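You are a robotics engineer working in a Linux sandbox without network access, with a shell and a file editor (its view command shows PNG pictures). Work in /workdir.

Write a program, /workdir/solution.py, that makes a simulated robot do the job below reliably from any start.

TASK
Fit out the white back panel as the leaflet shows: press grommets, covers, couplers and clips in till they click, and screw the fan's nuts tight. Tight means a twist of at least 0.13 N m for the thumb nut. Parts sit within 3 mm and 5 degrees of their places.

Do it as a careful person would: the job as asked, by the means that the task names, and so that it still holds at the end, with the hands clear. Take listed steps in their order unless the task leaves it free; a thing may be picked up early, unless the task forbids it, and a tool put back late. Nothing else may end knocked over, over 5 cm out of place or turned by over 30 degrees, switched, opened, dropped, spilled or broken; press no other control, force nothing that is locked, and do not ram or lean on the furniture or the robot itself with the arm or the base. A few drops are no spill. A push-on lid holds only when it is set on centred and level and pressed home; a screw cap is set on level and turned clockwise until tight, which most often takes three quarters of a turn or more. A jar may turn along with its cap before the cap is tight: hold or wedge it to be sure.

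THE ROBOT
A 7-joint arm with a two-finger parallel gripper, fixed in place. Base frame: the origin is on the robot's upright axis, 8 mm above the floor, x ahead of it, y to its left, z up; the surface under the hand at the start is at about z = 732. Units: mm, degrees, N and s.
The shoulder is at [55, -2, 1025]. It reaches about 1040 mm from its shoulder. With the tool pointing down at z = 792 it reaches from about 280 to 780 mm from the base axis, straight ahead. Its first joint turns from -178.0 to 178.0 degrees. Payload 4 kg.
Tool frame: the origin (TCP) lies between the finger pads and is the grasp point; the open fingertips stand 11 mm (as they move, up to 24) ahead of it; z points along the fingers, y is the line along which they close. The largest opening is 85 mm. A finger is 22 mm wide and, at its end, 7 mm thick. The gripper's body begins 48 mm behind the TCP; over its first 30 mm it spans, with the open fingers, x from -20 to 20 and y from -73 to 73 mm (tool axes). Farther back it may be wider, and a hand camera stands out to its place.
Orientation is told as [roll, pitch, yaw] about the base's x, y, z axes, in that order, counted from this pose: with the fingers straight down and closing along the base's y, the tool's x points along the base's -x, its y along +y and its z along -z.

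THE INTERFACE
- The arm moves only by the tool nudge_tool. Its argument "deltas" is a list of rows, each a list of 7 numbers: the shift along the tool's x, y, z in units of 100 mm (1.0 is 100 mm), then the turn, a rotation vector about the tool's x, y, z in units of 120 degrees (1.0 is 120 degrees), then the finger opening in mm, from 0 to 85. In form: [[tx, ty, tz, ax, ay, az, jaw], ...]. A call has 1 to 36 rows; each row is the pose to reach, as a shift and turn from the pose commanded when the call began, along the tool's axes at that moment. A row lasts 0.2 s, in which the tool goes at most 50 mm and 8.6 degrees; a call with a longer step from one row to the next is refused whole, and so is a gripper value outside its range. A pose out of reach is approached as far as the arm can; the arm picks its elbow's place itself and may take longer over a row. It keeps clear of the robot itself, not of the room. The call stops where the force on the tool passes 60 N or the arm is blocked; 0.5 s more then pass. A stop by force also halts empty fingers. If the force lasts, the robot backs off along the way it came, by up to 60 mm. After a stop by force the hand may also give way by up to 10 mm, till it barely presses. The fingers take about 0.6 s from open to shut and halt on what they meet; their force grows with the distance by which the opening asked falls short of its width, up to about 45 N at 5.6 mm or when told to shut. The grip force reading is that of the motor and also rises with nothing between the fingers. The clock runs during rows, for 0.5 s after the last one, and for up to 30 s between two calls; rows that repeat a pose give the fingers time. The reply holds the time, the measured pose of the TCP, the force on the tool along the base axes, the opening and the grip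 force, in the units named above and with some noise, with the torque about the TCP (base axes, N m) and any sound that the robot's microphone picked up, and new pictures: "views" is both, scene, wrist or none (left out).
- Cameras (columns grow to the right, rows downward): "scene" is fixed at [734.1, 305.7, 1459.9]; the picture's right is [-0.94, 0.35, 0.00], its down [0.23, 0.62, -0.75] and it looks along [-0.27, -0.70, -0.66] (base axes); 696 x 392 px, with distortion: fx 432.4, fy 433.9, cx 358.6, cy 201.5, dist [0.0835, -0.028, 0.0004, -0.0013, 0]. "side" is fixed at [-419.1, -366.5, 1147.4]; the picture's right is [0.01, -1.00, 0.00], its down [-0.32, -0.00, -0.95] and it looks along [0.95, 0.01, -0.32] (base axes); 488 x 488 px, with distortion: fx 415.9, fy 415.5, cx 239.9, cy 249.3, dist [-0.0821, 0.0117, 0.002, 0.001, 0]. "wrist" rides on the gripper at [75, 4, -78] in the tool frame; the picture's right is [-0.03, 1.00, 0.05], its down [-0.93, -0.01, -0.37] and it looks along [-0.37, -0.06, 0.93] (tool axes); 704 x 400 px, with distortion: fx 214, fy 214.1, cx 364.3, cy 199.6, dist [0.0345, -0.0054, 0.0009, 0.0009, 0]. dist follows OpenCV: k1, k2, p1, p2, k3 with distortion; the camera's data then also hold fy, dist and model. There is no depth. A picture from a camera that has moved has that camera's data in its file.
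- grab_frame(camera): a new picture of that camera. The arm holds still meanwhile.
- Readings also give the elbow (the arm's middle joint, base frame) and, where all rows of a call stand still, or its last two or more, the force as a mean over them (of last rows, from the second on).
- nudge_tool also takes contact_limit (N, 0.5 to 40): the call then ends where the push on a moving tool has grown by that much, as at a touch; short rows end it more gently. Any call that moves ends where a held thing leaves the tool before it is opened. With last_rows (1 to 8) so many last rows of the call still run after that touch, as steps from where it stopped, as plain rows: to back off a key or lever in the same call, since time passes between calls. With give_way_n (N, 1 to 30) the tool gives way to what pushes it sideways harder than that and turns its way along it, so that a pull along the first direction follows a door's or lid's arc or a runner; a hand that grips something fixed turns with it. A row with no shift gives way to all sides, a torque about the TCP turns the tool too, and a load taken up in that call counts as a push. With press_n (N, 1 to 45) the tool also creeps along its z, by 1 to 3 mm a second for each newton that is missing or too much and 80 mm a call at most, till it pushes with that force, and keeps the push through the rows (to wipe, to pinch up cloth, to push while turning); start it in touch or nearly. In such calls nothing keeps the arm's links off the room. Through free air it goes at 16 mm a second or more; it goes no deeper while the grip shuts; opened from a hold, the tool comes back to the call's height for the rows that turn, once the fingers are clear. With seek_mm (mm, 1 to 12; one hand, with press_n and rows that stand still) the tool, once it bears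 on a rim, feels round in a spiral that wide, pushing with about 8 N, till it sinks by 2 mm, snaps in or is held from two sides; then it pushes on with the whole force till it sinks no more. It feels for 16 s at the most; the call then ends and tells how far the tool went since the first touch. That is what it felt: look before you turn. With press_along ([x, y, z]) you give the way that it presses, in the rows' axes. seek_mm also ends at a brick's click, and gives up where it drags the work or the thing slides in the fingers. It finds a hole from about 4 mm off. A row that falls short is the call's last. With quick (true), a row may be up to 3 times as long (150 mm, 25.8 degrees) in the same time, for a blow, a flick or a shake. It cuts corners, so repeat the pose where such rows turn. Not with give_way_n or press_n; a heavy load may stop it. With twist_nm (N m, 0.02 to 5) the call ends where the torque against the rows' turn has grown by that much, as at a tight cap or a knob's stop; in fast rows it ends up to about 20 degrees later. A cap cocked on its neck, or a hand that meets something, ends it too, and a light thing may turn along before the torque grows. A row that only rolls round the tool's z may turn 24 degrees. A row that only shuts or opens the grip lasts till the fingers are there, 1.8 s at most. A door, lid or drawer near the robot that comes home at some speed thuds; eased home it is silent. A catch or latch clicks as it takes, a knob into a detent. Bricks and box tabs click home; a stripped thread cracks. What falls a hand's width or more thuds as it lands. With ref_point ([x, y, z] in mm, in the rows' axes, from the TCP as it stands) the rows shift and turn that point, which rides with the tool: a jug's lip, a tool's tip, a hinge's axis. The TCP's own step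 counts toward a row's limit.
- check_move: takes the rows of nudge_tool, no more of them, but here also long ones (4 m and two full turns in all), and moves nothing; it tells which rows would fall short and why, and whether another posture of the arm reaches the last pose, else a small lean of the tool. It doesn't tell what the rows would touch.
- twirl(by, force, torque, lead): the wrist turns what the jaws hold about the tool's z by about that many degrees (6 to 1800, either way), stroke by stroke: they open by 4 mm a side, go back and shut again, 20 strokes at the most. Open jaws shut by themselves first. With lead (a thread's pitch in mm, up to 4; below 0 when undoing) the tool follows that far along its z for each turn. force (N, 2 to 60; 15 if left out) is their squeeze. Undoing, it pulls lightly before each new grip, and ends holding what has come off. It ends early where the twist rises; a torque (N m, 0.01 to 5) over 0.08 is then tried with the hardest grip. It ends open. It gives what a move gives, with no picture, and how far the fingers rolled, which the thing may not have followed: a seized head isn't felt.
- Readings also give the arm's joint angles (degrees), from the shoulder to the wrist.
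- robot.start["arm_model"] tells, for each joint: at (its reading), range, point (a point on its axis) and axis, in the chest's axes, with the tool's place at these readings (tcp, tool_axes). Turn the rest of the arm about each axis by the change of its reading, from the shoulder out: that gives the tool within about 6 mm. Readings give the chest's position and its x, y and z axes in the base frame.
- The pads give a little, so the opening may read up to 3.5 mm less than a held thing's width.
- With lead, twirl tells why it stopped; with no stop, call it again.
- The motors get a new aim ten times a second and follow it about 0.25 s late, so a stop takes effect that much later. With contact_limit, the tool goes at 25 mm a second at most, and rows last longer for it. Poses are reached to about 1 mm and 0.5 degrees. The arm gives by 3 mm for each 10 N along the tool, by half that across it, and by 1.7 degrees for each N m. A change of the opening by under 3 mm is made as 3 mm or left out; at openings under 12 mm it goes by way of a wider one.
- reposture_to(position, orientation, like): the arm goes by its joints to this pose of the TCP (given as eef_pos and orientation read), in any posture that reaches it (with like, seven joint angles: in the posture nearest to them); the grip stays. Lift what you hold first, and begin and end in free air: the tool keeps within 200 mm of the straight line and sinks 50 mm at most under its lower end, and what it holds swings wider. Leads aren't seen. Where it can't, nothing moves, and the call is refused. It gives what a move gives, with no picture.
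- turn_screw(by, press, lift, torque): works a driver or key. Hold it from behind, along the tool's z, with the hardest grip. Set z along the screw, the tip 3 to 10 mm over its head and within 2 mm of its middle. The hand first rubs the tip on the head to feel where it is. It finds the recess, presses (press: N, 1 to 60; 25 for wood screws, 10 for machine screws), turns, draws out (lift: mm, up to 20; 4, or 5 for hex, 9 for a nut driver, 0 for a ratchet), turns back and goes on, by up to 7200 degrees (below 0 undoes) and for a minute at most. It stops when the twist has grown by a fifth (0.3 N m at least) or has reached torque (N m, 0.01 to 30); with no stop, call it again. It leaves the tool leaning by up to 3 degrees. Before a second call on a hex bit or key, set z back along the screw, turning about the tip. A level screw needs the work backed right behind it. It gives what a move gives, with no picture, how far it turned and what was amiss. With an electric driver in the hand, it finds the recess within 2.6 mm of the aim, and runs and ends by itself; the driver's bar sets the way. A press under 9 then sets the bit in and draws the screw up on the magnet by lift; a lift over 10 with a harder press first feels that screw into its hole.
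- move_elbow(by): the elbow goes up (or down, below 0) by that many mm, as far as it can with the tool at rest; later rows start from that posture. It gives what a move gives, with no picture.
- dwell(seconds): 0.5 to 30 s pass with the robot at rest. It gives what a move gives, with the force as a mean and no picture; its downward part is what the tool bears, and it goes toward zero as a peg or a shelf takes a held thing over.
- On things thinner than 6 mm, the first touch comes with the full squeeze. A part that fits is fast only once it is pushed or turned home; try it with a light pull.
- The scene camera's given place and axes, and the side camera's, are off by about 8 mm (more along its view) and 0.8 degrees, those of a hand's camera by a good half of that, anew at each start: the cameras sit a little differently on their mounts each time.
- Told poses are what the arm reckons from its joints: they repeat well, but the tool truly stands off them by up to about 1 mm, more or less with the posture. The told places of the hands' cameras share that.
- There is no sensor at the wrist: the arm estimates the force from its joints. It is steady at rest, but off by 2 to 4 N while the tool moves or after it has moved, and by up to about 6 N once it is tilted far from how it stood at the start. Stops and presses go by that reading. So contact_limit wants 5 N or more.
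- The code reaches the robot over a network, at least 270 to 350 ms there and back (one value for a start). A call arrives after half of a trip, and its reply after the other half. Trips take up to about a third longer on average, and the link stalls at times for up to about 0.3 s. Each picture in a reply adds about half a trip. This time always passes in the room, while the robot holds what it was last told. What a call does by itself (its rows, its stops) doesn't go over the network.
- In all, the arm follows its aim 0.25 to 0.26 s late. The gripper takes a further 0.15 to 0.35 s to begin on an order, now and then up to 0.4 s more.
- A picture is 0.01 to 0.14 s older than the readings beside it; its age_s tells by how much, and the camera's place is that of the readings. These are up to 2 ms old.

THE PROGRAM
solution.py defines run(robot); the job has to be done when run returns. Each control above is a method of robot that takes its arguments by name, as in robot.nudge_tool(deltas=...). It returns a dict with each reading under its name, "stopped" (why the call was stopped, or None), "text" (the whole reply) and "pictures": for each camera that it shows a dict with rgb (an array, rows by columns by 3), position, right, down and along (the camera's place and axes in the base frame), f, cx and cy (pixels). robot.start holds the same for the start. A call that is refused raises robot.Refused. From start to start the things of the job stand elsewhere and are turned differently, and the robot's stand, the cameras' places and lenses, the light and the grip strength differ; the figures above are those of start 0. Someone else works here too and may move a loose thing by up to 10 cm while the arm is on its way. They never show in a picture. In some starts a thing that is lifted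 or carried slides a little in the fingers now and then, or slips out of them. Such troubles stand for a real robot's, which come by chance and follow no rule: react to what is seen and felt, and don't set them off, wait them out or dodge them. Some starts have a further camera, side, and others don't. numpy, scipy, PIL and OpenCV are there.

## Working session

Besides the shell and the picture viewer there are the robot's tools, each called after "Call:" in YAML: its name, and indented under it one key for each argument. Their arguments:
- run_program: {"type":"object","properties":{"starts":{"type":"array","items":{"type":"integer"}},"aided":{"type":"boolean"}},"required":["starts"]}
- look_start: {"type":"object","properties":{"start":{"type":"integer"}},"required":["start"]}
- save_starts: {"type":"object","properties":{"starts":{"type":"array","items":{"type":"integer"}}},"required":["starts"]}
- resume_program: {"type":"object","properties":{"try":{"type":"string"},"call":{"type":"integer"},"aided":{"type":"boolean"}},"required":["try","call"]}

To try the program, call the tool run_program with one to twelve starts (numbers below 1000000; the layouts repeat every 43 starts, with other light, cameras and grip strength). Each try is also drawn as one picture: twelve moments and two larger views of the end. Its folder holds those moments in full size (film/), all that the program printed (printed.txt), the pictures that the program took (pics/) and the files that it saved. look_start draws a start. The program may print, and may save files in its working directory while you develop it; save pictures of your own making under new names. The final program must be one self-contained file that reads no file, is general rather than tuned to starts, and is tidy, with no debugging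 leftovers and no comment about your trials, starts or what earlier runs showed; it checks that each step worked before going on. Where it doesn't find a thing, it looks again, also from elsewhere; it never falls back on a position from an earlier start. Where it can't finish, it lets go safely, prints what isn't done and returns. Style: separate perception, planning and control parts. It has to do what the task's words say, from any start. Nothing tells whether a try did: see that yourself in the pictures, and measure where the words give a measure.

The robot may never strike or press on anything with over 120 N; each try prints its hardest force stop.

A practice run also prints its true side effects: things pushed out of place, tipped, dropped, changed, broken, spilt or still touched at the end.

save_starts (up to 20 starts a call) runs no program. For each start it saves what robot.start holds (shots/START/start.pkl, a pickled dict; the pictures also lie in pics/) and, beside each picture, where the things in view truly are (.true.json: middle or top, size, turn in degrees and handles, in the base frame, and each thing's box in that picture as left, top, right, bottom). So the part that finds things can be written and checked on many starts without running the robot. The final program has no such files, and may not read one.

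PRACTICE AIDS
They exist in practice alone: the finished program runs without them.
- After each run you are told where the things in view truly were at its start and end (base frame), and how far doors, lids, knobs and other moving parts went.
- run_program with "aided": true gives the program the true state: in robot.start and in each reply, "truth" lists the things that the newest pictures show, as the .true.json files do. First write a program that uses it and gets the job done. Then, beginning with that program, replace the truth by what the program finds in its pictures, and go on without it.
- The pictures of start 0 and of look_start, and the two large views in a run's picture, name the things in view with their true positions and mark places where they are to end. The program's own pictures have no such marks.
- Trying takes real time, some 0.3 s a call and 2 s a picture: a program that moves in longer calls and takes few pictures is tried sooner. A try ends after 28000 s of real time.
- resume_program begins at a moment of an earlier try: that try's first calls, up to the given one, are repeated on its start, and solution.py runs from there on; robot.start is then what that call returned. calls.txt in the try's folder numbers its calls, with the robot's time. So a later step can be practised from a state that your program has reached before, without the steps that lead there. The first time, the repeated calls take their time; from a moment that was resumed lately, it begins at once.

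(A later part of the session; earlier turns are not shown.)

View /workdir/dev/a.png

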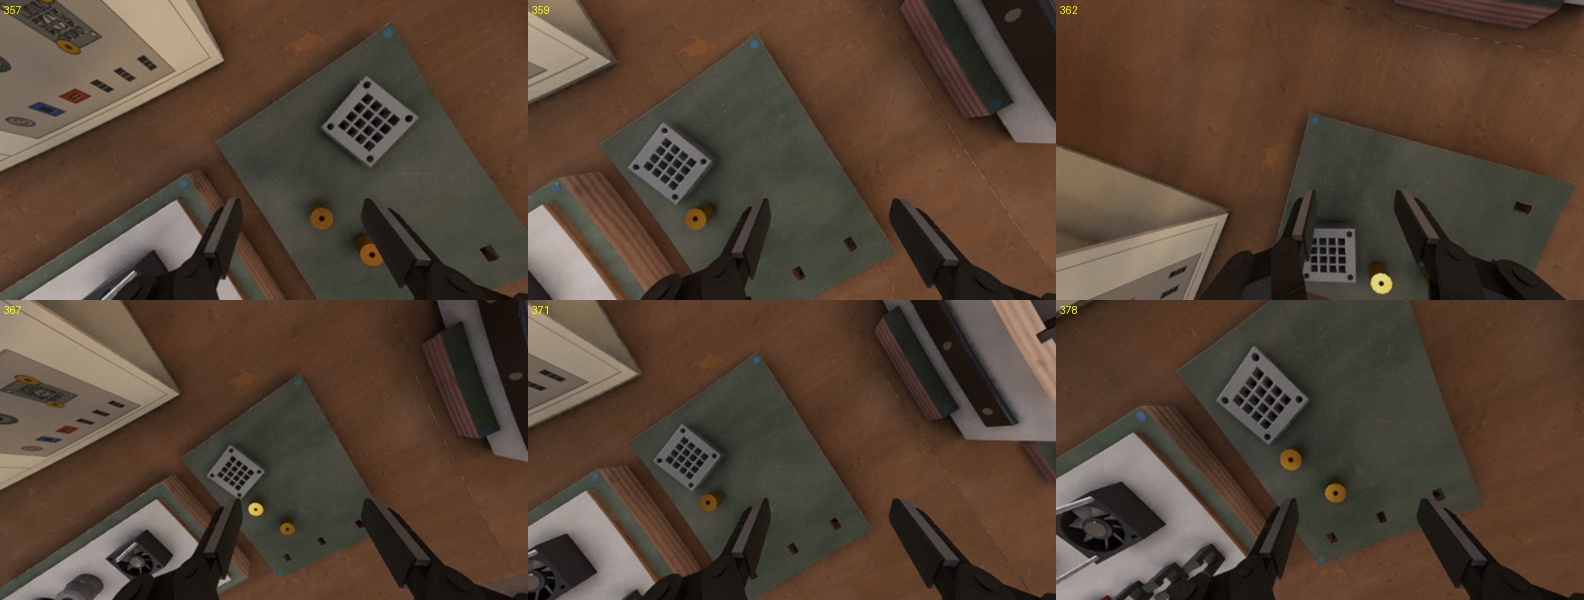

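```bash
cd /workdir/runs; python3 - <<'E'
from PIL import Image,ImageDraw
fs=['022_start726/pics/%d_wrist.png'%n for n in (150,160,220,222,224)]+['022_start698/pics/%d_wrist.png'%n for n in (238,240,272)]
W=Image.new('RGB',(4*400,2*330))
for i,f in enumerate(fs):
    im=Image.open(f).convert('RGB').crop((260,220,460,385)).resize((400,330),Image.LANCZOS); ImageDraw.Draw(im).text((4,4),f[9:12]+' '+f[-13:-10],fill='yellow'); W.paste(im,(i%4*400,i//4*330))
W.save('../dev/a.png')
E
grep grab_frame 022_start708/calls.txt | awk '{printf "%s ",$1}'; cmp ../solution.py ../dev/final_v1.py && echo same
```

```text
4 6 8 10 12 14 16 18 20 22 24 26 28 34 53 55 57 65 82 84 86 93 112 114 116 122 137 139 141 148 162 164 166 172 187 189 191 199 216 218 220 226 243 245 247 256 273 275 277 286 299 301 303 309 322 324 326 332 345 347 349 358 368 387 389 391 397 409 same
```

View /workdir/dev/a.png

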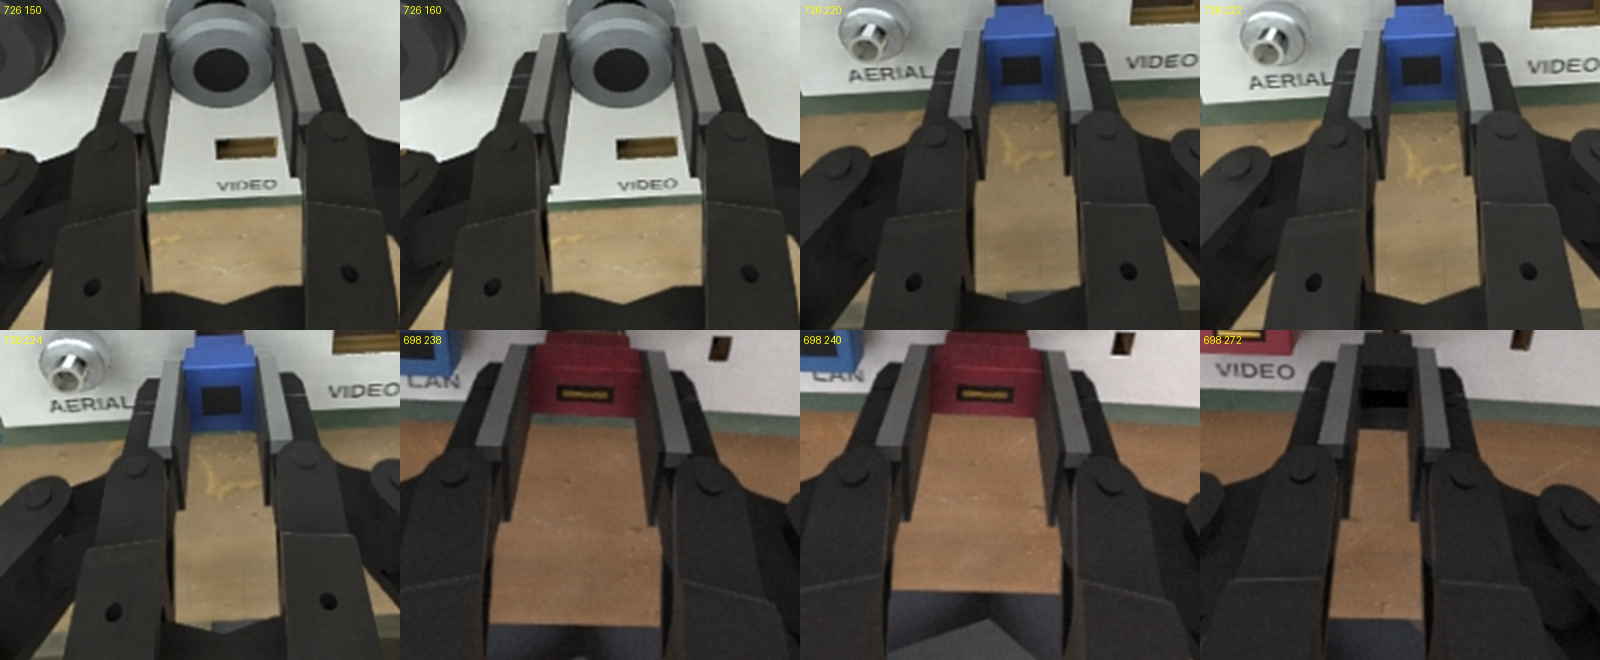

